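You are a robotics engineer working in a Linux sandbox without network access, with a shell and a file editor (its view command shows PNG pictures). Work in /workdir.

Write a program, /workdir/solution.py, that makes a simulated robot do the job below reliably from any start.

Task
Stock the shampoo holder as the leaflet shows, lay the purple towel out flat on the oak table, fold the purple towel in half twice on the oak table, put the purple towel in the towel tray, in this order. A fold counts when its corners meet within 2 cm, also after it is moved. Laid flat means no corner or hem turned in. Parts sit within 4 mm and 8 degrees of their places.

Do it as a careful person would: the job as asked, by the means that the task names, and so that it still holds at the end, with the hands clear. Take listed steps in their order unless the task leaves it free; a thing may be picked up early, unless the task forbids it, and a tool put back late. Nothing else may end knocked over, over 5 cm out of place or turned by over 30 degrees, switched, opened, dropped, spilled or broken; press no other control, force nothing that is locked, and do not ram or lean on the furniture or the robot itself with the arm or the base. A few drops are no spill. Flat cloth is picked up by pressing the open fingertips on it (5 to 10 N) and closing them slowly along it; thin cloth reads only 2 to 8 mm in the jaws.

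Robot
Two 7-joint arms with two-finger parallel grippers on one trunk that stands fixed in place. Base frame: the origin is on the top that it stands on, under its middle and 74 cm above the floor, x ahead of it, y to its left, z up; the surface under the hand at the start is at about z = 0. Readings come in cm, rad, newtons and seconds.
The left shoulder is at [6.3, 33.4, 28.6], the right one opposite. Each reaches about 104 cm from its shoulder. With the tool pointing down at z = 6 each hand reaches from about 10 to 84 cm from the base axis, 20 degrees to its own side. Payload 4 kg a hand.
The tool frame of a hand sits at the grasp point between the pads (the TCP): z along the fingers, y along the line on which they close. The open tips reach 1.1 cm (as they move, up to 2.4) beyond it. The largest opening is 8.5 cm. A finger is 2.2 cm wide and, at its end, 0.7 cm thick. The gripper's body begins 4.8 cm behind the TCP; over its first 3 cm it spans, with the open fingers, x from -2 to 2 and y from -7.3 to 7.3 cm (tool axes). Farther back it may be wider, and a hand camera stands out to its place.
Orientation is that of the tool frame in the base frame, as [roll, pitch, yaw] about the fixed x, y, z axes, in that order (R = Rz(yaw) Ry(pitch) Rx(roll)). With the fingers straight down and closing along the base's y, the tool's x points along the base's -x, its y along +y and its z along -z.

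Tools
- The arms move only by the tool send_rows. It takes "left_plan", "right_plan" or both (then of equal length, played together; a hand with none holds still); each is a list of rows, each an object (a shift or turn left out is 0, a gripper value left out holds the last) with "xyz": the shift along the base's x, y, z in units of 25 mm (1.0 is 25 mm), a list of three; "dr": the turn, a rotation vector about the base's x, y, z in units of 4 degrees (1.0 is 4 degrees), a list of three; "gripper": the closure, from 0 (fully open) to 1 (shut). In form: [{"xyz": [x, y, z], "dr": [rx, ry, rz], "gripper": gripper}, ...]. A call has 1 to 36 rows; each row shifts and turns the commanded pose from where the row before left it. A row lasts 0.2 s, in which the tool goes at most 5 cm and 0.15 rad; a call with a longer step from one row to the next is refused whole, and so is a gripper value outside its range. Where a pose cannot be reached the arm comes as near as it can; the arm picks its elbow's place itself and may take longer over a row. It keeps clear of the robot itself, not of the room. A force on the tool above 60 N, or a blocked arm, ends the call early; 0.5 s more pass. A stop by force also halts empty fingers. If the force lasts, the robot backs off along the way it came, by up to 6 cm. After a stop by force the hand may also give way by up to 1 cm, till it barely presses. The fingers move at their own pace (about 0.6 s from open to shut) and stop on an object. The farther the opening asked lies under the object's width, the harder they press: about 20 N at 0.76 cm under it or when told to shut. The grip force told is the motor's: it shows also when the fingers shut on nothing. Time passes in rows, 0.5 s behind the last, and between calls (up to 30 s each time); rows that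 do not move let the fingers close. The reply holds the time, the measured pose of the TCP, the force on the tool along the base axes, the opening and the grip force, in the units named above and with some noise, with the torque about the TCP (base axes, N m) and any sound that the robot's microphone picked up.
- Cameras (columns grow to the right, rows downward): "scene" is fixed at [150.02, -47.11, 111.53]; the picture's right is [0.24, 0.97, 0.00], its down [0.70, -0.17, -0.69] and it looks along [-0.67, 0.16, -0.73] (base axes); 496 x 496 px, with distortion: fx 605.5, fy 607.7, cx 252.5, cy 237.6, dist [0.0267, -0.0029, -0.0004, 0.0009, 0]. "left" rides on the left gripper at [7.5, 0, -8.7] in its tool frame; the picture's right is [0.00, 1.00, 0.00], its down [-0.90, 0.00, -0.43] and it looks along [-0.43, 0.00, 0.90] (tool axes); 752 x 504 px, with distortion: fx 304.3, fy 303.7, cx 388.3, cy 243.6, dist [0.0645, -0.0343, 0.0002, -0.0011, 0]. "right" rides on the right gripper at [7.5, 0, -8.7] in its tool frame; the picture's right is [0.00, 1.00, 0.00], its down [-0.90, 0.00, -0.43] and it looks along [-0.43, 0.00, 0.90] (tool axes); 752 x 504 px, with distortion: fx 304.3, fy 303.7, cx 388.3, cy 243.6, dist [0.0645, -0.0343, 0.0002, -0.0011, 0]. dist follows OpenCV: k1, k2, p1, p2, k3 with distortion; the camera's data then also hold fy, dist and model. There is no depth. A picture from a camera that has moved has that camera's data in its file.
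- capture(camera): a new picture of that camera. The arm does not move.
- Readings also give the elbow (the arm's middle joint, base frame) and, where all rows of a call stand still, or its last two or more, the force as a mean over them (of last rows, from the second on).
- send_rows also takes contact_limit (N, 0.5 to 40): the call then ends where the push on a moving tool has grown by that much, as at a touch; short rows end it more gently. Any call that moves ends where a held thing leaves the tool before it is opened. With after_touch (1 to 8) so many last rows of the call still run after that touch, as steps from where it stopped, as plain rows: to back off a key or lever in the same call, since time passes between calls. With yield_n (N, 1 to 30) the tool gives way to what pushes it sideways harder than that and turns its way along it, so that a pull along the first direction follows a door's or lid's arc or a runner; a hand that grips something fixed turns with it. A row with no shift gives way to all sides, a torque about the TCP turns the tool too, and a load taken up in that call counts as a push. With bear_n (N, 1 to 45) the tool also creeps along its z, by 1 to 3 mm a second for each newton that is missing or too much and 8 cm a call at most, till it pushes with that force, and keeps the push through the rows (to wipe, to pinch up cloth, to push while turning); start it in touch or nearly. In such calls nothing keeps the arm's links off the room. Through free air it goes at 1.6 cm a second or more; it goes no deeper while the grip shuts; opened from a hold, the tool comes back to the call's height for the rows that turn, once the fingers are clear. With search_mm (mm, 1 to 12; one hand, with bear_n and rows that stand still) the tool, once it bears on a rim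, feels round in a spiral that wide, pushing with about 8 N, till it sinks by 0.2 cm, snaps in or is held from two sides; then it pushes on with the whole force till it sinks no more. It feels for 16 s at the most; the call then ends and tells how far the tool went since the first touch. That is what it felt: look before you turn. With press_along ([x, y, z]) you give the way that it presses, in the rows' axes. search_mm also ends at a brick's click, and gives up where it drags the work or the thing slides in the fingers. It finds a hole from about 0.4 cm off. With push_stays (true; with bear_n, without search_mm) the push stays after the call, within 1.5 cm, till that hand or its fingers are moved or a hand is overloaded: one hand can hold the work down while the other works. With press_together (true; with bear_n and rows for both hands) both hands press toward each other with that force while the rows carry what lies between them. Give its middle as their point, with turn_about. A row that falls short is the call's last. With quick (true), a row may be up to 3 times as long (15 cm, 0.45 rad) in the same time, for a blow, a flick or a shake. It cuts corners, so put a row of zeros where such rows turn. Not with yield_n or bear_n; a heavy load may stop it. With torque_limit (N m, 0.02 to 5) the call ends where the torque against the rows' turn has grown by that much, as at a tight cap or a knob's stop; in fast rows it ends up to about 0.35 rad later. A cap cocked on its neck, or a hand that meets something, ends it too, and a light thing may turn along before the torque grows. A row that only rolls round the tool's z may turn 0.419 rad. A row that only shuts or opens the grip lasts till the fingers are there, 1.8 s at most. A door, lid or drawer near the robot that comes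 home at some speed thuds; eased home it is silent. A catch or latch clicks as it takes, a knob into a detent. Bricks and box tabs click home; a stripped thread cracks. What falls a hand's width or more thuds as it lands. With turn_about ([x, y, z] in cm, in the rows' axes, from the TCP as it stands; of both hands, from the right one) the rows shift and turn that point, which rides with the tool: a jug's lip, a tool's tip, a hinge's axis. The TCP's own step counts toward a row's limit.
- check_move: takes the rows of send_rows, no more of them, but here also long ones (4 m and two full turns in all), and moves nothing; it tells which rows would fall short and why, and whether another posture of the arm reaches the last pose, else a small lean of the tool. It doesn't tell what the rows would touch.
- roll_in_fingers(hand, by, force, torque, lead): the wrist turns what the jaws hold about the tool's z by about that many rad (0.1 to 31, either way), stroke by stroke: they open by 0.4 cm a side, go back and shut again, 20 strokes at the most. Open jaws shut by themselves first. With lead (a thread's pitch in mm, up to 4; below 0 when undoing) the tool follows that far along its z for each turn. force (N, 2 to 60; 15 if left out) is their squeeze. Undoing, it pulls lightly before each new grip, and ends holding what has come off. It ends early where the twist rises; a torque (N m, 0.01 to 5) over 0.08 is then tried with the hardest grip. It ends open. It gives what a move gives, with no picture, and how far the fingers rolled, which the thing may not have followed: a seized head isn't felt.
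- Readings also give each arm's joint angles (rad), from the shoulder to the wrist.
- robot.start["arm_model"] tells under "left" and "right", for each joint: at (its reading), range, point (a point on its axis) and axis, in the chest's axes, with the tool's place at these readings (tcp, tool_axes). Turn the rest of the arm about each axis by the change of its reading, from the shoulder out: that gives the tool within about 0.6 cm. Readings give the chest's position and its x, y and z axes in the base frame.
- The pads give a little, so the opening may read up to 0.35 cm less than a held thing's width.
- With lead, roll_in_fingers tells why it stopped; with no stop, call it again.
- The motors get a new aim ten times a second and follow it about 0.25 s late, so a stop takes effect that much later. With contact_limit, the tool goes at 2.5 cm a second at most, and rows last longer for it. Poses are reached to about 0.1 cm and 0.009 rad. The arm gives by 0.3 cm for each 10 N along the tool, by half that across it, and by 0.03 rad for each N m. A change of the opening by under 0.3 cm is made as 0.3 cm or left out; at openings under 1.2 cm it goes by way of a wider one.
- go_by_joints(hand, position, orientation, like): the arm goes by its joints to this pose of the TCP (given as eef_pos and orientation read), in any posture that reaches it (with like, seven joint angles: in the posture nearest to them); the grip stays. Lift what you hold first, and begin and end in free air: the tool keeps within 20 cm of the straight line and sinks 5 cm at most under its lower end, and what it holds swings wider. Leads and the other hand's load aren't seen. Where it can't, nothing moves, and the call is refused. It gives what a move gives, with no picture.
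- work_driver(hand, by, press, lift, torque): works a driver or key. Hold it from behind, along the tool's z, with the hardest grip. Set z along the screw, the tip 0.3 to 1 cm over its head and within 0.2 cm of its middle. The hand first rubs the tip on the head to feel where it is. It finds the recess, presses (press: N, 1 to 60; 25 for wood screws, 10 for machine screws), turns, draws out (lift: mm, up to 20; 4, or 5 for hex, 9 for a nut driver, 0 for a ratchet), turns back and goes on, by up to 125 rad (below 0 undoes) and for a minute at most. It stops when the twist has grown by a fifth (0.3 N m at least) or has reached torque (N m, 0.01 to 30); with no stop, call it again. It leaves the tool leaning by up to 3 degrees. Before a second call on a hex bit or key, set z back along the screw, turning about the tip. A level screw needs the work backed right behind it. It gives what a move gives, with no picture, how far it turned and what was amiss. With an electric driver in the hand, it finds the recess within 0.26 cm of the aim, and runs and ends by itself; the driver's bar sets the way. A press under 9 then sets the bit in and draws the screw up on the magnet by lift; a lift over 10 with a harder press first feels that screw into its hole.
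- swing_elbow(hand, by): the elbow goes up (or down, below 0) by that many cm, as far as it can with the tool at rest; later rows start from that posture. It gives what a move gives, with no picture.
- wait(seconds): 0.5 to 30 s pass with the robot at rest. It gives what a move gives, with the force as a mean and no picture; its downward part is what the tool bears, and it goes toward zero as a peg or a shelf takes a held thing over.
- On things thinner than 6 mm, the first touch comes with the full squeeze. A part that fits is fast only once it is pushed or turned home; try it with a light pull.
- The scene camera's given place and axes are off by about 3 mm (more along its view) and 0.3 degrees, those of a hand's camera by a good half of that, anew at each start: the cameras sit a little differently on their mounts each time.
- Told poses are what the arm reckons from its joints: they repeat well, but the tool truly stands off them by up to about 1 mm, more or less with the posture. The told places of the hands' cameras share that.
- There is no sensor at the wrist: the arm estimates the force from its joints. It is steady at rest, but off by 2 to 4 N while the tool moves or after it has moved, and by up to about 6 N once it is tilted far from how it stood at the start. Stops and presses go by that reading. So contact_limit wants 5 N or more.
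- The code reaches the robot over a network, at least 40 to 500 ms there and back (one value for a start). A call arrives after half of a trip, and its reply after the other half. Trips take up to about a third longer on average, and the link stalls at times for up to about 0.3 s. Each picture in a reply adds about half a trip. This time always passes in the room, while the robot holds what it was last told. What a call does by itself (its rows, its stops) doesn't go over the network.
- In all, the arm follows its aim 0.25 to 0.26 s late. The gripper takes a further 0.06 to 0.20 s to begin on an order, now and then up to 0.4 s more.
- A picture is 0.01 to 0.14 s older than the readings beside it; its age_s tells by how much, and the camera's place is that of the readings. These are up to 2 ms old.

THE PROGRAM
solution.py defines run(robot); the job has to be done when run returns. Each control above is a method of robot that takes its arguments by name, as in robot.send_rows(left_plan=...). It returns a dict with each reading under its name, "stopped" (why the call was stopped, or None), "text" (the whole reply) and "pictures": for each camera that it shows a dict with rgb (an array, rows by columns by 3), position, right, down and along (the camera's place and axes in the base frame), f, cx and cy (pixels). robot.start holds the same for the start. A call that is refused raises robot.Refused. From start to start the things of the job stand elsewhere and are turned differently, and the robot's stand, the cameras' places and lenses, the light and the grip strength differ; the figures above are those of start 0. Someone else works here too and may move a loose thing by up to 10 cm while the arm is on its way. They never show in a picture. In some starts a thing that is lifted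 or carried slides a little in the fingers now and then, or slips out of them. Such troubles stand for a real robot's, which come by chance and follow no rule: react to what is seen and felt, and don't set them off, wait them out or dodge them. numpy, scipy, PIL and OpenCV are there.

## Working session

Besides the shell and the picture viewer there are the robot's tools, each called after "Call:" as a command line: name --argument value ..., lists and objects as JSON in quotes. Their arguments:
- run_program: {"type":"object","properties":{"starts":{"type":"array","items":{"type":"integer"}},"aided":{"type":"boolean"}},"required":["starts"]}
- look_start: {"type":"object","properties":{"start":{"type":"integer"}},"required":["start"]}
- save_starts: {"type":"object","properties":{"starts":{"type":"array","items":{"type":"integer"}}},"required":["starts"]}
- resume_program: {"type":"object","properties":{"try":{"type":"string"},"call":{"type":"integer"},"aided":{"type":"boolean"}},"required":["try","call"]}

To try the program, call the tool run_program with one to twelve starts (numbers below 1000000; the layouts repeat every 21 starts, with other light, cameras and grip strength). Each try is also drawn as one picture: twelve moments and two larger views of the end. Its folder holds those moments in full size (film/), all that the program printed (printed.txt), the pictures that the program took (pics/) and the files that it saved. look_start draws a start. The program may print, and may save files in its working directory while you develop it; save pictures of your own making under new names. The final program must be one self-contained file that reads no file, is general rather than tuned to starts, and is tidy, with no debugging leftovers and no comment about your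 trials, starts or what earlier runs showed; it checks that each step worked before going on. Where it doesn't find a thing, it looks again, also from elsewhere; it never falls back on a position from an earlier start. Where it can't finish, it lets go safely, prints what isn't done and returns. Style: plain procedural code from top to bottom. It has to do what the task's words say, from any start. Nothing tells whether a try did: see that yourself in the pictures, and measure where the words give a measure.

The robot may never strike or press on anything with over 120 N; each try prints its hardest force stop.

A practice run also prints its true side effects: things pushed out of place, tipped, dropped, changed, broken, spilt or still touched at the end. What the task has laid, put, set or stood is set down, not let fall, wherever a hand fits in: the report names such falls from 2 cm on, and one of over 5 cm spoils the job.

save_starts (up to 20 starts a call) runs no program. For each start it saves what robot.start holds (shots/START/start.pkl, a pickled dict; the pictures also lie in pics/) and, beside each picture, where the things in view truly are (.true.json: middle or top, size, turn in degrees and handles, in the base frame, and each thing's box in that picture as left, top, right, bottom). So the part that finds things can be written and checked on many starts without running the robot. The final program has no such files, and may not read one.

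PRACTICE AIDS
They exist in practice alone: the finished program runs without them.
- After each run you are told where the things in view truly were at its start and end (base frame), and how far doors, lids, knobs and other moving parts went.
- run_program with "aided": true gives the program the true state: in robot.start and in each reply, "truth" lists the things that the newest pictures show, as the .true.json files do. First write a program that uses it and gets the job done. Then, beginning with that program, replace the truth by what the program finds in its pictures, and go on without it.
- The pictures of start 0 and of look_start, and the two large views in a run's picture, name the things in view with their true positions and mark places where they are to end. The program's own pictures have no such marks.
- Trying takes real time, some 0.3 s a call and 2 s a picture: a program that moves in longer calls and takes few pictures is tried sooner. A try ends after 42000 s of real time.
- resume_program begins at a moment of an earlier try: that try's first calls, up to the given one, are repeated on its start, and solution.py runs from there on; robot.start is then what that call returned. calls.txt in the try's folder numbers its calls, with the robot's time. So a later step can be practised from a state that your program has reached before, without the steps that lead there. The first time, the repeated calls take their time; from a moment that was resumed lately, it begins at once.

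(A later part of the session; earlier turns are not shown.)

```bash
cd /workdir; for s in 166 175 176 182 157; do echo "== $s"; grep -A14 "plan carry" runs/056_start$s/log.txt | grep -v "shot" | cut -c1-260 | head -16; done
```

```text
== 166
[448] plan carry 11.0 [[1.0, -0.0], [-0.0, -1.0]]
[452] pinch left [46.6, 61.3] [-0.03, -1.0] tilt -0.0 shift -0.15 1.0
[461]    shut True 1.1 1.59 [0.6, -1.2, 1.6]
[476]    laid [1.4] T [[89.1, 46.0, 4.9], [90.6, 45.9, 3.4], [90.6, 46.7, 3.1], [89.5, 46.7, 1.7]] open 0.19 top 8.4 gaps 01:1.5 32:1.1 03:0.8 12:0.8 02:1.7 13:1.4
[486] towel [85.55, 52.99, 0.0] [20.79, 14.08] area 0.234 1 T [[94.9, 46.0, -0.1], [94.7, 45.9, -1.5], [94.5, 47.1, -2.5], [91.0, 46.0, 0.3]] open 0.24 top 4.4 gaps 01:0.2 32:3.7 03:3.9 12:1.2 02:1.2 13:3.7
[486] sizes [[20.45, 18.93], [13.59, 11.54]] 0.905 tray -8.48
[486] STAGE 0
[486] tips [(0.84, [94.1, 46.2]), (0.64, [96.3, 58.5]), (0.79, [75.7, 59.8]), (0.84, [75.2, 46.2])]
[486] pairs [] inf
[486] drag -29.6
[491] pinch left [77.0, 46.2] [0.04, 1.0] tilt 0.2 shift -0.6 1.0
[498]    shut True -0.1 0.65 [-0.1, -3.4, 5.1]
== 175
[851] plan carry 5.1 [[0.71, 0.71], [-0.71, 0.71]]
[859] pinch right [44.6, 9.8] [-0.66, -0.75] tilt -0.0 shift 0.0 1.0
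[869]    shut True 1.1 1.71 [0.0, 0.0, 0.5]
[885]    laid [1.67] T [[23.4, 33.1, 3.7], [22.4, 32.8, 2.3], [23.3, 31.8, 5.7], [23.9, 33.0, 4.1]] open 0.2 top 8.2 gaps 01:1.0 32:1.3 03:0.5 12:1.3 02:1.3 13:1.5
[895] towel [24.06, 24.83, 0.73] [21.12, 14.05] area 0.229 1 T [[27.1, 35.2, -1.7], [24.8, 34.7, 0.3], [25.3, 35.1, 2.7], [27.6, 35.3, -1.2]] open 0.23 top 4.9 gaps 01:2.4 32:2.3 03:0.5 12:0.6 02:1.8 13:2.9
[895] sizes [[18.86, 20.42], [13.02, 7.92]] 0.871 tray -7.44
[895] STAGE 0
[895] tips [(0.91, [20.7, 13.5]), (0.53, [36.4, 27.6]), (0.64, [25.1, 35.0]), (0.84, [11.9, 22.9])]
[895] pairs [] inf
[895] drag -32.6
[908] pinch left [19.3, 14.7] [0.68, 0.73] tilt -0.2 shift 0.05 1.0
[917]    shut True -0.1 0.95 [-2.7, -2.0, 5.0]
== 176
[695] plan carry 6.2 [[1.0, 0.0], [0.0, -1.0]]
[699] pinch left [40.5, 59.7] [0.01, -1.0] tilt -0.0 shift -0.1 1.0
[708]    shut True 1.1 2.09 [-2.4, -3.4, 0.2]
[722]    laid [1.51] T [[85.2, 34.1, 3.0], [84.7, 34.2, 1.9], [84.8, 34.6, 5.5], [85.2, 34.0, 3.7]] open 0.2 top 8.1 gaps 01:0.5 32:0.7 03:0.1 12:0.4 02:0.6 13:0.5
[730] towel [80.13, 40.49, 3.06] [21.15, 14.07] area 0.232 1 T [[89.1, 34.1, -2.4], [86.1, 34.0, 0.3], [89.1, 33.8, -0.3], [89.3, 33.9, -1.7]] open 0.24 top 4.4 gaps 01:3.0 32:0.2 03:0.3 12:3.0 02:0.3 13:3.2
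[730] sizes [[18.74, 20.83], [7.75, 13.45]] 0.88 tray -8.69
[730] STAGE 0
[730] tips [(0.83, [87.9, 33.7]), (0.34, [90.5, 45.9]), (0.81, [70.4, 47.8]), (0.86, [69.2, 34.4])]
[730] pairs [] inf
[730] drag -31.7
[739]    elbow [-0.1, -10.0, 3.2] [0.1, -3.7, 0.4] 1.8
[739] pinch left [69.3, 36.2] [1.0, -0.09] tilt -0.0 shift 0.1 1.0
--
[1018] plan carry 6.2 [[1.0, 0.0], [0.0, -1.0]]
[1021] pinch left [39.5, 59.0] [0.04, -1.0] tilt -0.0 shift -0.05 1.0
[1029]    shut True 1.1 1.75 [0.5, -2.6, 0.0]
== 182
[663] plan carry 4.5 [[0.71, 0.71], [0.71, -0.71]]
[671] pinch right [56.4, -2.7] [-0.79, -0.62] tilt -0.0 shift 0.05 1.0
[680]    shut True 1.1 1.96 [1.7, -0.1, 0.3]
[696]    laid [1.93] T [[30.6, 23.6, 3.5], [30.8, 24.0, 2.9], [31.7, 23.0, 3.7], [31.7, 24.3, 4.0]] open 0.19 top 7.6 gaps 01:0.4 32:1.3 03:1.3 12:1.3 02:1.3 13:0.9
[705] towel [24.84, 25.82, 0.82] [19.96, 14.37] area 0.22 1 T [[32.9, 24.8, 0.3], [33.8, 29.2, -2.6], [34.6, 27.3, -2.4], [35.4, 28.2, -1.0]] open 0.23 top 4.5 gaps 01:4.5 32:1.2 03:4.2 12:2.1 02:3.0 13:1.9
[705] sizes [[19.13, 17.63], [13.62, 10.26]] 0.867 tray -7.87
[705] STAGE 0
[705] tips [(0.82, [23.6, 14.0]), (0.71, [35.0, 27.2]), (0.58, [27.6, 37.5]), (0.72, [14.1, 23.7])]
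[705] pairs [] inf
[705] drag -28.0
[710]    elbow [-8.7, 2.5, 1.7] [-4.5, 1.4, 0.4] 1.5
[710] pinch right [22.3, 15.2] [0.66, 0.75] tilt -0.0 shift -0.15 1.0
== 157
[615] plan carry 6.2 [[1.0, -0.0], [0.0, 1.0]]
[619] pinch left [41.9, 10.7] [0.04, 1.0] tilt -0.0 shift -0.15 1.0
[628]    shut True 1.1 1.85 [1.5, 1.4, 1.7]
[643]    laid [1.56] T [[84.3, 40.7, 5.7], [85.7, 41.5, 4.0], [85.6, 41.8, 3.4], [84.8, 41.5, 2.5]] open 0.2 top 8.1 gaps 01:1.6 32:0.9 03:0.9 12:0.3 02:1.7 13:0.9
[648] towel [79.65, 36.04, 3.04] [20.97, 14.11] area 0.225 1 T [[89.1, 40.6, -0.4], [89.5, 40.4, -2.3], [89.2, 40.5, -2.9], [86.2, 41.1, 0.3]] open 0.24 top 4.5 gaps 01:0.4 32:3.1 03:2.9 12:0.3 02:0.1 13:3.4
[648] sizes [[20.51, 17.97], [9.6, 13.28]] 0.861 tray -7.36
[648] STAGE 4
[648] plan tug 1.9
[656] pinch left [69.3, 36.1] [1.0, -0.0] tilt -0.0 shift 0.1 1.0
[664]    shut True -0.15 1.09 [-3.4, 2.8, 5.0]
[668]    laid [1.12] T [[76.1, 42.4, 2.5], [78.8, 42.3, 2.1], [78.8, 42.8, 1.5], [78.3, 42.5, 0.7]] open 0.26 top 4.4 gaps 01:2.7 32:0.6 03:2.2 12:0.5 02:2.7 13:0.5
--
[1100] plan carry 6.2 [[1.0, -0.0], [-0.0, -1.0]]
[1104] pinch left [46.5, 54.6] [-0.18, -0.98] tilt -0.0 shift 0.0 1.0
[1113]    shut True 1.1 1.77 [0.9, -0.4, 3.7]
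[1128]    laid [1.64] T [[83.7, 30.3, 1.5], [84.9, 30.0, 2.2], [85.3, 29.3, 4.0], [85.7, 29.6, 4.4]] open 0.18 top 8.3 gaps 01:1.2 32:0.5 03:2.1 12:0.8 02:1.9 13:0.9
```

```bash
cd /workdir; cat src/d_towel.py
```

```text
# ---------------------------------------------------------------- seeing the towel

TOWEL = np.array([43.5, 26.0])
STEP = 0.2


def footprint(views, around, height):
    """The outline of the largest purple patch, anticlockwise in even steps, and its points at which no view sees on."""
    fine = 0.15
    cells = around[:2] + np.stack(np.meshgrid(*[np.arange(-48, 48, fine)] * 2), -1)
    purple, known = np.zeros((2, *cells.shape[:2]))
    for view in views[::-1]:
        values, seen = sample(view, 'purple', at_height(cells, height))
        purple, known = np.where(seen > 0, values, purple), np.maximum(known, seen)
    mask = cv2.morphologyEx((purple > 0.5).astype(np.uint8), cv2.MORPH_OPEN, np.ones((3, 3)))
    mask = cv2.morphologyEx(mask, cv2.MORPH_CLOSE, cv2.getStructuringElement(cv2.MORPH_ELLIPSE, (9, 9)))
    contours = cv2.findContours(mask, cv2.RETR_EXTERNAL, cv2.CHAIN_APPROX_NONE)[0]
    if max(map(cv2.contourArea, contours), default=0) * fine ** 2 < 15:
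        return None, None
    columns, rows = max(contours, key=cv2.contourArea)[::-1, 0].T
    hidden = ndimage.minimum_filter(known, 7, mode='constant')[rows, columns] == 0
    points = ndimage.gaussian_filter1d(cells[rows, columns], 1.5, axis=0, mode='wrap')
    points = np.vstack([points, points[:1]])
    run = np.r_[0, np.cumsum(length(np.diff(points, axis=0)))]
    outline = np.stack([np.interp(np.arange(0, run[-1], STEP), run, axis) for axis in points.T], -1)
    return outline, cells[rows, columns][hidden]


def box_of(outline):
    """The place, with x along the long side, and the size of the smallest rectangle round an outline."""
    centre, size, angle = cv2.minAreaRect(outline.astype(np.float32))
    return np.r_[centre, np.radians(angle) + (size[0] < size[1]) * np.pi / 2], np.sort(size)[::-1]


def area(outline):
    return cv2.contourArea(outline.astype(np.float32))


def note_towel(place, size):
    world['towel'] = np.array(place, float)
    blocks['towel'] = [(*place, *np.maximum(size / 2 - 2, 0), 2.0, 3.0)]


def spot_towel(views):
    """Notes roughly where the towel lies, from views of the whole table."""
    patches, count = ndimage.label((from_above(views, 'purple', 1.5)[0] > 0.7) & (within(world['table'], TABLE) > 0))
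    if count == 0:
        raise Trouble('the towel was not found')
    note_towel(*box_of(GRID[patches == 1 + np.argmax(np.bincount(patches.ravel())[1:])]))


def observe_towel(height=0.4):
    """Looks at the towel from above till its whole outline is seen, and returns that."""
    views, target = [], world['towel']
    for _ in range(7):
        views.append(without(look_over(target, world['towel'][2] + np.pi / 2), ['leaflet'] + list(PARTS)))
        outline, hidden = footprint(views, world['towel'], height)
        if outline is None:
            spot_towel(tour(0.15))
            views, target = [], world['towel']
        elif len(hidden) > 3 and len(views) < 4:
            target = hidden[random.integers(len(hidden))]
        else:
            note_towel(*box_of(outline))
            log('towel', r1(world['towel'], 2), r1(box_of(outline)[1], 2), 'area', r1(area(outline) / TOWEL.prod(), 3), len(views), tt())
            return outline
    raise Trouble('the towel was not found')


def find_tips(outline):
    """The outline's convex tips, each as (likeness to a true corner, index, point, directions of its two edges)."""
    index, legs = np.arange(len(outline)), []
    for steps in (np.arange(3, 21), -np.arange(3, 21)):
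        points = outline[(index[:, None] + steps) % len(outline)]
        middle = points.mean(1)
        along = unit(points[:, 9:].mean(1) - points[:, :9].mean(1))
        legs.append((middle, along, ((points - middle[:, None]) * normal(along)[:, None]).sum(-1).std(1)))
    (first, ahead, rough), (second, behind, uneven) = legs
    angles = bearing(behind) - bearing(ahead)
    angles %= 2 * np.pi
    crossing = first + ahead * (((second - first) * normal(behind)).sum(-1) / np.minimum(-np.sin(angles), -0.2))[:, None]
    blunt = length(crossing - outline)
    flaws = ((angles - np.pi / 2) / 0.35) ** 2 + (rough ** 2 + uneven ** 2) / 0.15 ** 2 + (blunt / 0.7) ** 2
    flaws[angles > 2.6] = np.inf
    best = index[(flaws == ndimage.minimum_filter1d(flaws, 31, mode='wrap')) & np.isfinite(flaws)]
    return [(1 / (1 + flaws[i] / 2), i, crossing[i] if blunt[i] < 0.8 else outline[i], (ahead[i], behind[i])) for i in best]


def flat_corners(outline):
    """The four corners, anticlockwise and beginning with a long edge, if the towel lies flat; else None."""
    tips = sorted(find_tips(outline), key=lambda tip: -tip[0])[:4]
    if len(tips) < 4 or tips[-1][0] < 0.5 or area(outline) < 0.96 * TOWEL.prod():
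        return None
    corners = np.array([tip[2] for tip in sorted(tips, key=lambda tip: tip[1])])
    corners = np.roll(corners, int(length(corners[1] - corners[0]) < length(corners[2] - corners[1])), 0)
    sides = length(np.roll(corners, -1, 0) - corners).reshape(2, 2)
    skew = length(corners[2] - corners[0]) - length(corners[3] - corners[1])
    log('flat?', r1(sides, 2), r1(skew, 2), r1([tip[0] for tip in tips], 2))
    return corners if (abs(sides - TOWEL) < (1.5, 1.0)).all() and abs(skew) < 2.0 else None


def rim_point(outline, origin, way):
    """Where a line from inside leaves the outline."""
    offsets = outline - origin
    near = (abs(offsets @ normal(way)) < 1.0) & (offsets @ way > 0)
    return origin + way * (np.median(offsets[near] @ way) if near.any() else 0.0)


# ---------------------------------------------------------------- handling cloth

# Ways to take an edge: the opening, the finger that stays (1 inner, -1 outer) and how far inside the edge it stands,
# the height that the lower finger aims for, how much higher the inner finger is, the most roll spent on that, the
# closing per row, the least reading of a good grip, the roll at letting go, and the height of the edge.
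NIP = dict(width=4.0, stays=1, pin=3.5, depth=-0.1, step=0.19, roll=0.08, pace=1.0, least=0.1, ending=0.0, top=0.4)
WIDE_NIP = dict(width=6.0, stays=1, pin=5.2, depth=-0.2, step=0.7, roll=0.3, pace=0.6, least=0.6, ending=-0.6, top=0.4)
RIDGE = dict(width=8.0, stays=-1, pin=1.3, depth=1.1, step=0.0, roll=0.0, pace=0.5, least=1.5, ending=0.0, top=1.6)
TUG = dict(width=5.5, stays=1, pin=4.8, depth=-0.15, step=1.3, roll=0.3, pace=0.6, least=0.7, ending=0.3, top=1.5)
INSET = 1.8
LEANS = np.array([(tilt, roll) for tilt in np.arange(-5, 6) * 0.2 for roll in np.arange(-4, 5) * 0.2])
LEANED = np.array([tool(0.0, *lean) for lean in LEANS])


def at_tip(tips, rotations, width=0.8):
    """Where the TCP is when the lowest part of the fingertips is at these points."""
    across = rotations[..., 0]
    rise = at_height(across * np.clip(across[..., 2:] / 0.4, -1, 1), abs(across[..., 2]))
    return tips + 1.1 * rise + (width / 2 + 0.7) * abs(rotations[..., 2:, 1]) * UP - fingertip(width) * rotations[..., 2]


def room(hand, path, width):
    return np.minimum(slack(hand, *path), clearance(hand, path, width, ignore=['towel'], alone=True))


def tightness(gap):
    """What it costs to have little room; it rises steeply where there is none."""
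    return 0.5 * np.maximum(3 - gap, 0) + 10 * np.maximum(0.5 - gap, 0)


def held_point(edge, inward, style):
    """Where the shut fingertips are after taking an edge."""
    in_tray = within(world['tray'], TRAY, edge) > 0
    return at_height(edge + (style['pin'] - 0.3 * style['stays']) * inward, 0.4 + 0.5 * in_tray)


def lean_along(hand, grip, tips, headings):
    """Poses that take the fingertips from a grip through points, leaning as little as reach and room allow; their cost."""
    edge, inward, heading, style = grip
    rotations = turned(np.r_[heading, headings][:, None] * UP)[:, None] @ LEANED
    tips = np.vstack([held_point(edge, inward, style), tips])
    positions = at_tip(tips[:, None], rotations)
    costs = tightness(room(hand, (positions, rotations), 4.0)) + length(LEANS)
    opened = at_tip(tips[0] - at_height(inward, 0.0) * style['stays'] * (style['width'] / 2 - 0.3), rotations[0], style['width'])
    side = np.sign(inward @ normal(direction(heading)))
    costs[0] += tightness(room(hand, (opened, rotations[0]), style['width'])) + 8 * LEANS[:, 0] ** 2
    costs[0] += 1000 * (abs(LEANS[:, 1] - side * style['roll']) > 0.11)
    costs[-1] += 4 * LEANS[:, 0] ** 2 + 30 * (LEANS[:, 1] - side * style['ending']) ** 2
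    changes = length(LEANS[:, None] - LEANS)
    _, wrists, _, _, twists = posture(hand, positions, rotations)
    spins, turns = bearing(wrists - SHOULDER[hand]) + twists, abs(wrap(np.diff(np.r_[heading, headings])))
    total, origins = costs[0], []
    for k, distance in enumerate(length(np.diff(tips, axis=0))):
        long_way_round = (abs(spins[k + 1] - spins[k, :, None]) > np.pi) & (turns[k] < 1.5)
        options = total[:, None] + 30 * changes ** 2 / (distance + 1) + 50 * long_way_round
        origins.append(options.argmin(0))
        total = options.min(0) + costs[k + 1]
    chosen = [total.argmin()]
    for origin in origins[::-1]:
        chosen.insert(0, origin[chosen[0]])
    return [(positions[k, s], rotations[k, s]) for k, s in enumerate(chosen)], total.min()


def plan_hands(options):
    """The cheapest of the options for each hand, as (cost, grips, routes); the cost is infinite if it does not work.

    An option is (grip, fingertip points, headings, own cost), and a grip is (edge point, inward way, heading, style)."""
    choices = [[(hand, grip, *lean_along(hand, grip, tips, headings), extra) for grip, tips, headings, extra in own]
               for hand, own in options.items()]
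    combinations = sorted(itertools.product(*choices), key=lambda picks: sum(pick[3] + pick[4] for pick in picks))
    for picks in combinations[:4]:
        routes = {hand: poses for hand, _, poses, _, _ in picks}
        paths = through(routes, 2.5)
        gaps = [room(hand, paths[hand], 1.0).min() for hand in paths]
        gaps += [room(hand, routes[hand][0], grip[3]['width']) for hand, grip, *_ in picks]
        if len(paths) == 2:
            gaps.append(arms_apart(*[spheres(hand, *paths[hand], 3.0) for hand in paths]).min() - 3)
        if min(gaps) > -0.3:
            return sum(pick[3] + pick[4] for pick in picks), {pick[0]: pick[1] for pick in picks}, routes
    return np.inf, None, None


def cheapest(plans):
    return min(plans, key=lambda plan: plan[0], default=(np.inf, None, None))


def pinch(hand, grip, rotation):
    """Takes an edge: one fingertip presses on the cloth and stays, the other slides in along the table."""
    edge, inward, heading, style = grip
    width = style['width']
    floor = held_point(edge, inward, style)[2] - 0.4
    upright_jaws = tool(heading, np.arctan2(-rotation[2, 0], -rotation[2, 2]))

    def fingers(gap, height):
        roll, gap = min(style['step'] / (gap + 0.7), style['roll']), max(gap, 0.6)
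        rotation = turned(-roll * at_height(normal(inward), 0.0)) @ upright_jaws
        middle = edge + inward * (style['pin'] - style['stays'] * gap / 2 * np.cos(roll))
        return at_tip(at_height(middle, floor + height), rotation, gap), rotation

    travel(hand, fingers(width, 7.0), width)
    steps = np.arange(-2.0, 2.0, 0.05)
    purple, seen = sample(look(hand), 'purple', at_height(edge + steps[:, None] * inward, floor + style['top']))
    shift = steps[np.argmax(np.cumsum((0.5 - purple) * seen))]
    log('pinch', hand, r1(edge), r1(inward, 2), 'tilt', r1(np.arcsin(rotation[2, 0]), 2), 'shift', r1(shift, 2), r1(seen.mean(), 2))
    if seen.all():
        if abs(shift) > 1.8:
            raise Trouble('the towel is not where it was')
        edge = edge + shift * inward
    depth = style['depth']
    move({hand: [fingers(width, 5.0)]})
    if not move({hand: [fingers(width, depth + 1.4)]}, 0.5, contact_limit=12):
        depth += max(pose(hand)[0][2] - fingers(width, depth)[0][2] - 0.3, 0)
    gaps = np.r_[[width] * 4, np.linspace(width, 0, int(width / style['pace']) + 2)[1:], 0, 0, 0]
    heights = depth + np.r_[0.7, 0.3, np.zeros(len(gaps) - 3), 0.8]
    done = play({hand: [np.array(part) for part in zip(*map(fingers, gaps, heights))]}, gaps)
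    log('   shut', done, r1(depth, 2), opening(hand), r1(force(hand)))
    if not done or opening(hand) < style['least']:
        raise Trouble('the towel is not in the fingers')


def take_towel(grips, routes):
    if grips is None:
        raise Trouble('the towel cannot be reached where it lies')
    for hand in HANDS:
        if hand not in grips or contorted(hand):
            park(hand)
    for hand in sorted(grips, key=lambda hand: length(pose(hand)[0][:2] - world['towel'][:2])):
        pinch(hand, grips[hand], routes[hand][0][1])


def carry_towel(routes, step=2.0):
    if not move(routes, step) or min(opening(hand) for hand in routes) < 0.1:
        raise Trouble('the towel slipped')


def release_towel(hands, width):
    log('   laid', [opening(hand) for hand in hands], tt())
    paths = {}
    for hand in hands:
        position, rotation = pose(hand)
        rise = (width - 1) / 2 * abs(rotation[2, 1]) * UP
        away = unit(UP - rotation[:, 2])
        steps = np.array([0.4 * rise, 0.8 * rise, rise, rise] + [rise + gone * away for gone in (1.5, 4, 7, 10)])
        paths[hand] = position + steps, np.repeat(rotation[None], len(steps), 0)
    play(paths, np.r_[0.4 * width, 0.7 * width, [width] * 6])


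def set_towel_down():
    """After a mishap: lowers whatever the hands may still hold till it touches, and lets go."""
    hands = [hand for hand in HANDS if opening(hand) < 2.2]
    holding = [hand for hand in hands if opening(hand) > 0.1]
    for hand in hands:
        if hand not in holding:
            set_opening([hand], 3.0)
    for hand in holding:
        position, rotation = pose(hand)
        spots = position[:2] + np.linspace(0, 1, 6)[:, None] * (world['spread'][:2] - position[:2])
        lows = [leaned(hand, at_height(spot, 7.0), tool(heading_of(rotation))) for spot in spots]
        low = max(lows, key=lambda low: min(room(hand, low, 5.0), clearance(hand, low, 5.0, ignore=['towel']), 3.0))
        if position[2] > 8:
            travel(hand, low, ignore=['towel'], step=2.0)
        world['towel'][:2] = pose(hand)[0][:2]
        release_towel([hand], 5.0)


# ---------------------------------------------------------------- laying the towel out

def hands_for(first, second):
    """Which hand takes which of two points, so that the arms do not cross."""
    middle = (first + second) / 2
    return HANDS if (first - second) @ normal(unit(middle)) > 0 else HANDS[::-1]


def choose_spread():
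    """A place for the flat towel that is clear of everything, with both long edges within reach of both hands."""
    rim = polygon_outline(at_height(rectangle(TOWEL), 0.0), 3.0)(None)[0]
    rim = np.vstack([rim, at_height(rectangle(TOWEL), 0.0), 0.5 * rim])
    boxes = stand_boxes() + [box for name in blocks if name != 'towel' for box in blocks[name]]
    tilts = np.arange(-4, 5) * 0.2
    jaws = np.array([tool(flip, tilt) for flip in (0, np.pi) for tilt in tilts])

    def cost(place):
        points = placed(place, rim)
        margin = min(box_distance(points, boxes).min(), within(world['table'], TABLE, points).min() + 1)
        if margin < 0:
            return 1000 - margin
        corners = placed(place, rectangle(TOWEL - (2 * INSET, 4.0)))
        rotations = turned(place[2] * UP) @ jaws
        edges = []
        for ends in (corners[:2], corners[2:]):
            total, arms = 0.0, []
            for hand, end in zip(hands_for(*ends), ends):
                positions = at_tip(at_height(end, 0.4), rotations)
                costs = tightness(room(hand, (positions, rotations), 5.0) - 1) + 8 * np.tile(tilts, 2) ** 2
                total += costs.min()
                arms.append(spheres(hand, positions[costs.argmin()], rotations[costs.argmin()], 5.0))
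            edges.append(total + tightness(arms_apart(*arms) - 6))
        return 2 * tightness(margin - 1.5) + min(edges) + 0.5 * max(edges)

    table = world['table']
    places = [np.r_[placed(table, random.uniform(-0.5, 0.5, 2) * (np.array(TABLE) - TOWEL[1])), random.uniform(0, np.pi)]
              for _ in range(1500)]
    ranked = sorted((cost(place), *place) for place in places)
    for scatter in (4.0, 2.5, 1.5, 1.0):
        places = np.repeat(np.array(ranked[:12])[:, 1:], 10, 0) + random.normal(0, scatter, (120, 3)) * (1, 1, 0.04)
        ranked = sorted(ranked[:12] + [(cost(place), *place) for place in places])
    log('spread', r1(ranked[0], 2))
    world['spread'] = np.array(ranked[0][1:])


def corner_grips(tip, toward, style):
    """The two ways round in which a hand can take a corner by the edge that runs most nearly toward a point."""
    _, _, point, legs = tip
    along, beside = sorted(legs, key=lambda leg: -leg @ (toward - point))
    inward = normal(along) * np.sign(normal(along) @ beside)
    sharp = max(along @ beside, 0) / max(inward @ beside, 0.5)
    edge = point + along * (INSET + sharp * style['pin'] / 2)
    return [(edge, inward, bearing(along) + flip, style) for flip in (0, np.pi)]


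def plan_lay(first, second, way):
    """Takes two corners and lays the towel down on its place, moving one way across it."""
    centre, pair = world['spread'][:2], np.array([first[2], second[2]])
    across = way * normal(direction(world['spread'][2]))
    ends = placed(world['spread'], [(TOWEL[0] / 2 - INSET, 0), (INSET - TOWEL[0] / 2, 0)])
    hands = hands_for(*pair)
    ends = ends if hands_for(*ends) == hands else ends[::-1]
    span = min(length(pair[0] - pair[1]) - 2 * INSET, TOWEL[0] - 2 * INSET - 3)
    swing = wrap(bearing(ends[0] - ends[1]) - bearing(pair[0] - pair[1]))
    options = {}
    for hand, tip, partner, end, side in zip(hands, (first, second), pair[::-1], ends, (1, -1)):
        options[hand] = []
        for grip in corner_grips(tip, partner, NIP):
            heading = grip[2] + swing
            heading += wrap(2 * (world['spread'][2] - heading)) / 2
            start, line = centre - 15.5 * across, bearing(pair[0] - pair[1])
            tips = [at_height(held_point(*grip[:2], NIP), 8.0)]
            tips += [at_height(pair.mean(0) + share * (start - pair.mean(0)) + side * span / 2 * direction(line + share * swing), z)
                     for share, z in ((0.15, 24), (0.6, 29), (1.0, 29))]
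            tips += [at_height(end + shift * across, z) for shift, z in ((-15.5, 29), (-12.3, 22.3), (-2.3, 12.6), (7.2, 3.6), (10.4, 0.9))]
            headings = grip[2] + (heading - grip[2]) * np.r_[0, 0.15, 0.6, np.ones(6)]
            options[hand].append((grip, tips, headings, 0.0))
    return plan_hands(options)


def lay_by_two(grips, routes):
    """Hangs the towel by two corners, pulls the edge between them taut and lays it down."""
    take_towel(grips, routes)
    carry_towel({hand: poses[1:5] for hand, poses in routes.items()}, 2.5)
    outward = {hand: unit(at_height(routes[hand][5][0] - routes[other(hand)][5][0], 0.0)) for hand in HANDS}
    log('   hang', [r1(force(hand)) for hand in HANDS], tt())
    free = move({hand: [(routes[hand][5][0] + 0.8 * outward[hand], routes[hand][5][1])] for hand in HANDS}, 0.3, contact_limit=6)
    log('   taut', free, r1(length(pose('left')[0] - pose('right')[0])), [r1(force(hand)) for hand in HANDS], tt())
    lack = {hand: ((routes[hand][5][0] - pose(hand)[0]) @ outward[hand] + 0.4) * outward[hand] for hand in HANDS}
    carry_towel({hand: [(position - lack[hand], rotation) for position, rotation in routes[hand][5:]] for hand in HANDS})
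    state['lays'].append(np.array([pose(hand)[0][:2] for hand in HANDS]))
    release_towel(HANDS, 5.5)
    note_towel(world['spread'], TOWEL)


def plan_drag(tip, outline, hand, way):
    """Lifts the towel by one tip till it hangs free, and trails it out along its place."""
    along, middle = way * direction(world['spread'][2]), outline.mean(0)
    tips = [at_height(tip[2], 9.0), at_height((tip[2] + middle) / 2, 28.0), at_height(middle, 49.0)]
    tips += [at_height(world['spread'][:2] + shift * along, z) for shift, z in ((-21, 49), (-14, 37), (11, 10), (22, 1.1))]
    options = []
    for grip in [grip for leg in tip[3] for grip in corner_grips(tip, tip[2] + leg, NIP)]:
        heading = grip[2] + bearing(along) - bearing(-tip[3][0] - tip[3][1])
        options.append((grip, tips, [grip[2]] * 3 + [heading] * 4, 0.0))
    return plan_hands({hand: options})


def lay_by_one(grips, routes):
    take_towel(grips, routes)
    carry_towel({hand: poses[1:] for hand, poses in routes.items()}, 2.5)
    release_towel(list(grips), 5.5)
    note_towel(world['spread'], TOWEL)
    state['lays'] = []


def pair_worth(first, second, outline):
    """How much it promises to hang the towel by two tips: most for the ends of a long edge, then for any far apart."""
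    gap, steps = length(first[2] - second[2]), abs(first[1] - second[1])
    straight = min(steps, len(outline) - steps) * STEP < 1.08 * gap
    if not TOWEL[1] + 4 < gap < TOWEL[0] + 2:
        return 0.0
    corners = first[0] * second[0] * (1.3 if straight and gap > TOWEL[0] - 8 else 1.0)
    return corners + 0.15 * gap / TOWEL[0]


def open_further(outline):
    """One step toward a flat towel: by a long edge if one shows, else by the best tip.

    The longer its area has stayed the same, the more the choice is left to chance."""
    tips = find_tips(outline)
    log('tips', [(r1(tip[0], 2), r1(tip[2])) for tip in tips])
    share = area(outline) / TOWEL.prod()
    state['shares'] = [before for before in state['shares'] if abs(before - share) < 0.07] + [share]
    doubt, pairs = min(0.1 * (len(state['shares']) - 1), 0.5), []
    for pair in itertools.combinations(tips, 2) if share > (0.4 if len(state['lays']) < 3 else 0.8) else ():
        again = share < 0.8 and any(all(length(held - tip[2]).min() < 7 for tip in pair) for held in state['lays'])
        pairs.append((pair_worth(*pair, outline) * random.lognormal(0, doubt) * (0.4 if again else 1.0), pair))
    pairs = sorted((pair for pair in pairs if pair[0] > 0.1), key=lambda pair: -pair[0])[:4]
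    plan = cheapest((cost - 25 * worth, grips, routes) for worth, pair in pairs
                    for cost, grips, routes in (plan_lay(*pair, way) for way in (1, -1)))
    log('pairs', [(r1(worth, 2), r1(pair[0][2]), r1(pair[1][2])) for worth, pair in pairs], r1(plan[0]))
    if plan[1] and random.random() > doubt - 0.2:
        return lay_by_two(*plan[1:])
    tips = sorted(((tip[0] * random.lognormal(0, doubt), tip) for tip in tips), key=lambda tip: -tip[0])
    for some in (tips[:2], tips[2:]):
        plan = cheapest((cost - 40 * worth, grips, routes) for worth, tip in some for hand in HANDS
                        for cost, grips, routes in (plan_drag(tip, outline, hand, way) for way in (1, -1)))
        log('drag', r1(plan[0]))
        if plan[1]:
            return lay_by_one(*plan[1:])
    raise Trouble('no part of the towel is within reach')
```

```bash
cd /workdir; cat fold1.py; python3 fold1.py 056 | head -50
```

```text
import re,sys,glob,numpy as np
T=lambda l:np.array(eval(re.search(r'T (\[\[.*?\]\])',l)[1])); f=lambda x:' '.join(f'{a:5.1f}' for a in np.ravel(x)); R=[]
for d in sorted(sum((glob.glob(f'runs/{a}_*') for a in sys.argv[1:]),[])):
    L=open(d+'/log.txt').read().split('\n')
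    for i,l in enumerate(L):
        if 'plan F1' not in l: continue
        seg=L[i:]; j=next((k for k,x in enumerate(seg) if 'STAGE' in x and 'STAGE 2' not in x),None)
        if j is None: continue
        seg=seg[:j+1]; tw=[x for x in seg if '] towel [' in x and ' T [[' in x]; pin=[x for x in seg if 'pinch' in x]; sh=[float(x.split()[4]) for x in seg if 'shut' in x]
        if len(tw)<2 or len(pin)<3: continue
        C0=T([x for x in L[:i] if '] towel [' in x][-1]); C1=T(tw[0]); CL=T([x for x in seg if 'laid' in x][0])
        e=[np.array(eval(re.findall(r'\[[-\d., ]+\]',p)[1])) for p in pin]; w=[np.array(eval(re.findall(r'\[[-\d., ]+\]',p)[2])) for p in pin]; pl=eval(re.search(r'towel (\[.*?\])',tw[0])[1]); A=np.array([[np.cos(pl[2]),np.sin(pl[2])],[-np.sin(pl[2]),np.cos(pl[2])]]); A[0]*=np.sign(A[0]@w[-1]); A[1]*=np.sign(A[1]@w[0])
        P=C0[:,:2]@A.T; P-=P.mean(0); o=[int(np.argmax(P@s)) for s in ((1,1),(1,-1),(-1,-1),(-1,1))]
        for nm,top,bot in (('goal',o[1],o[0]),('far ',o[2],o[3])):
            k=int(np.argmin([np.linalg.norm(x-C0[top,:2]) for x in e[:2]])); p=pin[k].split(); shift=float(p[-2]); 
            g=A@(e[k]+shift*w[k]-C0[top,:2])
            R.append((nm,A[1]@(C1[top,:2]-C1[bot,:2]),f"{d[-3:]} {l.split()[0][1:-1]:>4} {nm} {p[2][0]}{k} tilt {p[-4]:>5} read {sh[k]:.2f} edge {f(g)} z0 {f(C0[[top,bot],2])} | laid {f(A@(CL[top,:2]-C0[bot,:2]))} z {CL[top,2]} | top {f(A@(C1[top,:2]-C0[bot,:2]))} bottom {f(A@(C1[bot,:2]-C0[bot,:2]))} z {f(C1[[top,bot],2])} gap {f(A@(C1[top,:2]-C1[bot,:2]))}"))
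for r in sorted(R): print(r[2])
159  468 far  r1 tilt  -0.0 read 0.44 edge   2.1  -0.3 z0   0.5   1.0 | laid   1.5  -3.3 z 3.0 | top   1.3  -1.0 bottom  -0.1  -0.9 z   1.2   0.8 gap   1.4  -0.1
160  437 far  r1 tilt  -0.0 read 0.31 edge   1.2  -0.4 z0   1.4   0.6 | laid   1.1  -2.7 z 2.9 | top   1.2  -1.9 bottom   0.2  -1.8 z   1.2   0.6 gap   1.0  -0.1
165  983 far  r0 tilt  -0.0 read 0.43 edge   1.6  -0.1 z0   0.3   0.3 | laid   0.9  -3.0 z 1.4 | top   0.7  -0.7 bottom  -0.3  -0.6 z   2.3   0.3 gap   1.0  -0.1
157  958 far  r1 tilt  -0.0 read 0.39 edge   2.0  -1.0 z0   0.3   1.1 | laid   1.4  -3.6 z 1.5 | top   2.0  -2.9 bottom  -0.0  -2.9 z   1.8   1.0 gap   2.0   0.1
175  612 far  r0 tilt   0.2 read 0.53 edge   1.6   0.0 z0   0.3   0.3 | laid   0.9  -3.2 z 1.8 | top   0.8   0.5 bottom   0.2   0.3 z   2.0   0.3 gap   0.6   0.2
165  460 far  r0 tilt  -0.0 read 0.43 edge   1.5  -0.1 z0   0.3   0.4 | laid   1.4  -3.0 z 1.5 | top   1.1  -1.1 bottom  -0.3  -1.4 z   2.2   0.3 gap   1.4   0.3
167  487 far  r0 tilt  -0.0 read 0.40 edge   1.8  -0.2 z0   0.7   0.3 | laid   1.5  -3.1 z 3.0 | top   1.0  -0.6 bottom  -0.3  -0.9 z   1.3   0.3 gap   1.3   0.4
166  326 far  r1 tilt  -0.0 read 0.43 edge   1.8  -0.4 z0   0.3   0.3 | laid   1.3  -2.8 z 1.3 | top   1.1  -0.2 bottom  -0.3  -0.6 z   2.2   0.3 gap   1.4   0.4
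182  471 far  r0 tilt  -0.4 read 0.49 edge   2.0  -0.2 z0   0.3   0.9 | laid   1.4  -3.2 z 1.3 | top   1.8  -0.1 bottom   0.1  -0.6 z   2.2   0.7 gap   1.8   0.5
158  428 far  l1 tilt  -0.0 read 0.33 edge   1.4  -0.3 z0   0.3   0.6 | laid   1.7  -3.0 z 1.6 | top   1.0  -0.4 bottom  -0.3  -1.0 z   2.2   0.5 gap   1.4   0.6
176  578 far  r1 tilt  -0.0 read 0.31 edge   2.0   0.0 z0   0.9   0.3 | laid   1.7  -3.2 z 3.4 | top   1.8  -1.3 bottom   0.3  -1.9 z   1.5   0.3 gap   1.5   0.6
176  900 far  r1 tilt  -0.0 read 0.43 edge   1.6  -0.1 z0   0.7   0.4 | laid   1.6  -3.2 z 1.8 | top   1.4   0.2 bottom  -0.2  -0.4 z   2.1   0.4 gap   1.6   0.6
159 1218 far  r1 tilt  -0.0 read 0.48 edge   1.9  -0.2 z0   0.3   0.9 | laid   1.6  -3.6 z 1.2 | top   1.7  -0.4 bottom  -0.2  -1.0 z   2.2   0.5 gap   1.8   0.6
167 1210 far  r0 tilt  -0.0 read 0.43 edge   1.9  -0.1 z0   0.3   0.5 | laid   1.3  -3.2 z 1.2 | top   1.3   0.1 bottom  -0.2  -0.8 z   2.0   0.3 gap   1.4   1.0
157  437 far  l0 tilt  -0.2 read 0.60 edge   1.8  -0.2 z0   0.3   1.7 | laid   0.8  -3.2 z 1.7 | top   0.6   0.8 bottom  -0.7  -0.1 z   2.7   1.1 gap   1.3   1.0
182 1035 far  r0 tilt  -0.4 read 0.45 edge   1.9  -0.2 z0   0.3   0.3 | laid   1.0  -3.4 z 1.2 | top   1.0   0.3 bottom  -0.5  -0.7 z   2.1   0.3 gap   1.5   1.1
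176  900 goal l0 tilt  -0.2 read 0.41 edge  -1.6  -0.3 z0   1.5   0.4 | laid   1.4  -3.0 z 2.7 | top   1.1  -1.5 bottom  -0.1   0.1 z   0.9   0.5 gap   1.2  -1.6
182  471 goal l1 tilt  -0.0 read 0.38 edge  -1.6   0.3 z0   0.9   0.8 | laid   0.6  -2.9 z 1.6 | top   1.1  -1.3 bottom   0.1  -0.1 z   2.2   0.8 gap   1.0  -1.2
159  468 goal l0 tilt  -0.2 read 0.44 edge  -1.7  -0.1 z0   0.3   1.2 | laid   1.4  -3.0 z 1.6 | top   1.5  -0.7 bottom   0.4   0.2 z   2.1   1.2 gap   1.1  -0.8
176  578 goal l0 tilt  -0.2 read 0.60 edge  -1.5  -0.2 z0   0.3   0.3 | laid   1.5  -3.0 z 1.5 | top   1.3  -0.0 bottom   0.2   0.5 z   2.1   0.3 gap   1.1  -0.5
166  326 goal l0 tilt  -0.2 read 0.35 edge  -1.7  -0.1 z0   1.2   0.7 | laid   1.0  -2.4 z 3.1 | top   1.2  -0.4 bottom   0.3   0.1 z   1.0   0.7 gap   0.9  -0.5
158  428 goal r0 tilt  -0.0 read 0.29 edge  -1.6  -0.2 z0   1.3   0.3 | laid   0.8  -2.7 z 2.9 | top   0.6  -1.4 bottom  -0.1  -0.9 z   0.9   0.3 gap   0.7  -0.5
160  437 goal l0 tilt  -0.2 read 0.31 edge  -1.4  -0.3 z0   1.4   0.3 | laid  -0.2  -2.7 z 3.5 | top   1.3  -0.9 bottom   0.5  -0.5 z   1.5   0.3 gap   0.8  -0.4
175  612 goal l1 tilt  -0.0 read 0.30 edge  -2.0  -0.0 z0   1.2   0.3 | laid   1.1  -2.7 z 2.9 | top   0.8  -0.9 bottom   0.2  -0.5 z   0.9   0.3 gap   0.7  -0.4
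159 1218 goal l0 tilt  -0.2 read 0.78 edge  -1.9  -0.3 z0   0.6   0.7 | laid   0.9  -3.5 z 2.5 | top   1.3   0.1 bottom   0.3   0.4 z   0.9   0.7 gap   1.1  -0.3
157  437 goal r1 tilt  -0.0 read 0.44 edge  -2.1  -0.2 z0   0.3   1.2 | laid   1.0  -3.0 z 1.2 | top   0.6  -0.2 bottom  -0.3   0.1 z   2.2   0.3 gap   0.9  -0.2
157  958 goal l0 tilt  -0.2 read 0.31 edge  -2.0  -0.1 z0   0.3   1.3 | laid   0.9  -3.2 z 3.1 | top   1.2   1.8 bottom   0.6   1.9 z   1.5   0.5 gap   0.6  -0.1
167 1210 goal l1 tilt  -0.0 read 0.36 edge  -1.6  -0.1 z0   0.7   1.2 | laid   0.7  -2.5 z 3.8 | top   1.1  -0.5 bottom   0.1  -0.4 z   0.8   0.3 gap   0.9  -0.1
167  487 goal l1 tilt  -0.0 read 0.48 edge  -1.7  -0.0 z0   0.3   0.3 | laid   1.5  -2.8 z 1.8 | top   1.4  -0.4 bottom   0.3  -0.3 z   1.1   0.3 gap   1.1  -0.1
182 1035 goal l1 tilt  -0.0 read 0.49 edge  -1.7  -0.3 z0   0.3   0.3 | laid   1.3  -2.8 z 1.1 | top   1.0   0.8 bottom  -0.0   0.6 z   1.1   0.3 gap   1.0   0.2
165  983 goal l1 tilt  -0.0 read 0.43 edge  -2.1  -0.1 z0   0.3   0.3 | laid   0.9  -2.9 z 1.2 | top   0.8  -0.0 bottom   0.1  -0.3 z   1.9   0.3 gap   0.7   0.3
165  460 goal l1 tilt  -0.0 read 0.43 edge  -2.0  -0.1 z0   0.5   1.3 | laid   1.0  -2.5 z 1.3 | top   0.9   0.4 bottom   0.3  -0.2 z   1.7   0.8 gap   0.7   0.6
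```

```bash
cd /workdir; grep -B3 -A22 "plan F1" runs/056_start162/log.txt | grep -v " shot " | cut -c1-240 | head -48; grep -A1 STROKE runs/056_start158/log.txt | cut -c1-300; grep -h -A1 STROKE runs/056_start167/log.txt | cut -c1-300
```

```text
[548] flat? [[43.44, 26.35], [43.7, 25.64]] -1.18 [0.95, 0.93, 0.93, 0.81]
[548] STAGE 1
[548] flat? [[43.44, 26.35], [43.7, 25.64]] -1.18 [0.95, 0.93, 0.93, 0.81]
[548] plan F1 6.8
[558]    elbow [-10.6, 5.6, 2.2] [-5.7, 3.3, 0.7] 1.6
[558] pinch left [23.2, 54.1] [0.99, 0.12] tilt -0.2 shift 0.2 1.0
[565]    shut True -0.1 0.59 [0.1, 0.0, -0.6]
[573] pinch right [28.0, 14.3] [0.99, 0.12] tilt -0.0 shift -0.3 1.0
[580]    shut True -0.1 0.43 [-1.0, 0.9, 1.5]
[583]    left behind 0.0 1.0 0.59 T [[53.6, 16.2, 0.8], [34.9, 14.3, 7.1], [29.9, 57.7, 7.4], [49.2, 59.2, 1.3]] open 0.78 top 8.8
[583]    left behind 0.0 1.0 0.43 T [[53.6, 16.2, 0.8], [35.0, 14.3, 7.1], [29.9, 57.7, 7.4], [49.2, 59.2, 1.3]] open 0.78 top 8.8
[587]    laid [0.59, 0.43] T [[54.1, 15.8, 0.6], [50.1, 17.6, 1.5], [46.2, 60.8, 1.6], [50.1, 59.3, 1.3]] open 0.49 top 3.2 gaps 01:4.4 32:4.2 03:43.7 12:43.4 02:45.7 13:41.7
[598]    elbow [-5.7, 7.9, 1.8] [-3.0, 4.4, 0.5] 1.5
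[601] towel [45.58, 37.62, 1.71] [45.1, 13.76] area 0.504 1 T [[53.4, 15.8, 0.8], [55.2, 17.9, 1.6], [49.2, 60.9, 1.1], [49.9, 59.3, 0.9]] open 0.52 top 2.2 gaps 01:2.8 32:1.7 03:43.6 12:43.4 02:45.3 13:41.7
[601] sizes [[44.04, 44.58], [13.71, 12.73]] 0.919 tray -21.16
[601] STAGE 2
[604]    view T [[53.4, 15.8, 0.8], [55.2, 17.9, 1.6], [49.2, 60.9, 1.1], [49.9, 59.3, 0.9]] open 0.52 top 2.2 gaps 01:2.8 32:1.7 03:43.6 12:43.4 02:45.3 13:41.7
[606]    view T [[53.4, 15.8, 0.8], [55.2, 17.9, 1.6], [49.2, 60.9, 1.1], [49.9, 59.3, 0.9]] open 0.52 top 2.2 gaps 01:2.8 32:1.7 03:43.6 12:43.4 02:45.3 13:41.7
[609]    view T [[53.4, 15.8, 0.8], [55.2, 17.9, 1.6], [49.2, 60.9, 1.1], [49.9, 59.3, 0.9]] open 0.52 top 2.2 gaps 01:2.8 32:1.7 03:43.6 12:43.4 02:45.3 13:41.7
--
[920] flat? [[43.66, 26.27], [43.74, 26.36]] -0.17 [0.97, 0.9, 0.9, 0.88]
[920] STAGE 1
[920] flat? [[43.66, 26.27], [43.74, 26.36]] -0.17 [0.97, 0.9, 0.9, 0.88]
[920] plan F1 6.8
[927] pinch left [21.1, 57.4] [1.0, -0.0] tilt -0.2 shift 0.15 1.0
[933]    shut True -0.1 0.43 [1.3, 2.0, -1.4]
[936] pinch right [21.0, 17.2] [1.0, -0.0] tilt -0.0 shift -0.15 1.0
[943]    shut True -0.1 0.43 [-0.7, -0.6, 1.0]
[945]    left behind 0.0 1.0 0.43 T [[28.1, 16.2, 6.9], [46.9, 15.5, 0.9], [47.7, 59.2, 0.5], [28.4, 60.0, 7.5]] open 0.78 top 8.8
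[945]    left behind 0.0 1.0 0.43 T [[28.1, 16.2, 6.9], [46.9, 15.5, 0.9], [47.7, 59.2, 0.5], [28.4, 60.0, 7.5]] open 0.78 top 8.8
[949]    laid [0.43, 0.43] T [[44.2, 17.2, 1.2], [45.3, 15.5, 0.7], [48.3, 59.1, 0.5], [44.7, 60.9, 1.7]] open 0.49 top 3.0 gaps 01:2.0 32:4.0 03:43.7 12:43.7 02:42.1 13:45.4
[965] towel [41.35, 38.36, 1.54] [45.03, 14.19] area 0.51 2 T [[47.6, 17.3, 1.4], [45.2, 15.6, 0.6], [48.3, 59.1, 0.5], [48.0, 60.7, 1.6]] open 0.52 top 1.9 gaps 01:2.9 32:1.6 03:43.4 12:43.6 02:41.8 13:45.2
[965] sizes [[43.8, 44.05], [13.83, 13.15]] 0.903 tray -24.6
[965] STAGE 2
[969]    view T [[47.6, 17.3, 1.4], [45.2, 15.6, 0.6], [48.3, 59.1, 0.5], [48.0, 60.7, 1.6]] open 0.52 top 1.9 gaps 01:2.9 32:1.6 03:43.4 12:43.6 02:41.8 13:45.2
[971]    view T [[47.6, 17.3, 1.4], [45.2, 15.6, 0.6], [48.3, 59.1, 0.5], [48.0, 60.7, 1.6]] open 0.52 top 1.9 gaps 01:2.9 32:1.6 03:43.4 12:43.6 02:41.8 13:45.2
[974]    view T [[47.6, 17.3, 1.4], [45.2, 15.6, 0.6], [48.3, 59.1, 0.5], [48.0, 60.7, 1.6]] open 0.52 top 1.9 gaps 01:2.9 32:1.6 03:43.4 12:43.6 02:41.8 13:45.2
[745] STROKE [1.2, -0.5] 2.1 left [-0.2, 0.0] 4.8 [[0.999, -0.039], [-0.039, -0.999]] T [[76.7, 38.4, 2.6], [78.4, 38.4, 1.9], [78.8, 38.6, 1.3], [78.3, 38.2, 0.7]] open 0.27 top 4.0 gaps 01:1.7 32:0.6 03:1.6 12:0.4 02:2.1 13:0.2
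[765]    stroked T [[77.6, 38.7, 2.6], [78.4, 38.4, 1.8], [78.8, 38.6, 1.3], [78.3, 38.2, 0.7]] open 0.27 top 3.3 gaps 01:0.9 32:0.6 03:0.9 12:0.4 02:1.2 13:0.2
--
[801] STROKE [-0.3, -1.5] 2.6 left [0.0, 0.0] 2.4 [[0.999, -0.04], [-0.04, -0.999]] T [[77.6, 38.7, 2.6], [78.4, 38.4, 1.8], [78.8, 38.6, 1.3], [78.3, 38.2, 0.7]] open 0.27 top 3.3 gaps 01:0.9 32:0.6 03:0.9 12:0.4 02:1.2 13:0.2
[810]    stroked T [[77.5, 39.1, 2.5], [78.4, 38.4, 1.8], [78.8, 38.6, 1.3], [78.3, 38.2, 0.7]] open 0.27 top 3.6 gaps 01:1.1 32:0.6 03:1.2 12:0.4 02:1.4 13:0.2
[810] STROKE [-0.0, 1.5] 2.1 left [0.0, 0.0] 2.4 [[0.999, -0.04], [-0.04, -0.999]] T [[77.5, 39.1, 2.5], [78.4, 38.4, 1.8], [78.8, 38.6, 1.3], [78.3, 38.2, 0.7]] open 0.27 top 3.6 gaps 01:1.1 32:0.6 03:1.2 12:0.4 02:1.4 13:0.2
[818]    stroked T [[77.5, 37.8, 2.5], [78.4, 37.8, 1.6], [78.8, 38.6, 1.3], [78.3, 38.2, 0.7]] open 0.27 top 3.7 gaps 01:0.9 32:0.6 03:0.9 12:0.9 02:1.5 13:0.4
[818] STROKE [1.1, -1.0] 2.35 left [-0.2, 0.0] 4.5 [[0.999, -0.04], [-0.04, -0.999]] T [[77.5, 37.8, 2.5], [78.4, 37.8, 1.6], [78.8, 38.6, 1.3], [78.3, 38.2, 0.7]] open 0.27 top 3.7 gaps 01:0.9 32:0.6 03:0.9 12:0.9 02:1.5 13:0.4
[824]    stroked T [[77.9, 38.2, 2.5], [78.4, 37.8, 1.6], [78.8, 38.6, 1.3], [78.3, 38.2, 0.7]] open 0.27 top 3.4 gaps 01:0.6 32:0.6 03:0.4 12:0.9 02:1.0 13:0.4
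[1262] STROKE [0.0, -1.3] 0.5 right [0.0, 0.0] 7.3 [[0.699, -0.715], [0.715, 0.699]] T [[68.7, -16.3, 0.3], [68.4, -14.6, 2.0], [38.5, 16.5, 0.8], [39.2, 15.9, 0.3]] open 0.51 top 2.1 gaps 01:1.7 32:0.9 03:43.7 12:43.1 02:44.6 13:42.2
[1270]    elbow [3.2, -12.7, 4.4] [1.5, -4.8, 0.6] 1.8
--
[1285] STROKE [0.0, -1.2] 0.5 right [0.0, 0.0] 7.3 [[0.664, -0.748], [0.748, 0.664]] T [[67.9, -17.2, 0.3], [67.6, -15.5, 2.0], [38.6, 16.5, 0.8], [39.4, 15.9, 0.3]] open 0.51 top 2.2 gaps 01:1.7 32:1.0 03:43.7 12:43.2 02:44.7 13:42.2
[1298]    stroked T [[67.1, -18.0, 0.3], [66.8, -16.4, 2.0], [38.9, 16.4, 0.8], [39.7, 15.9, 0.3]] open 0.51 top 2.2 gaps 01:1.6 32:0.9 03:43.6 12:43.1 02:44.5 13:42.2
```

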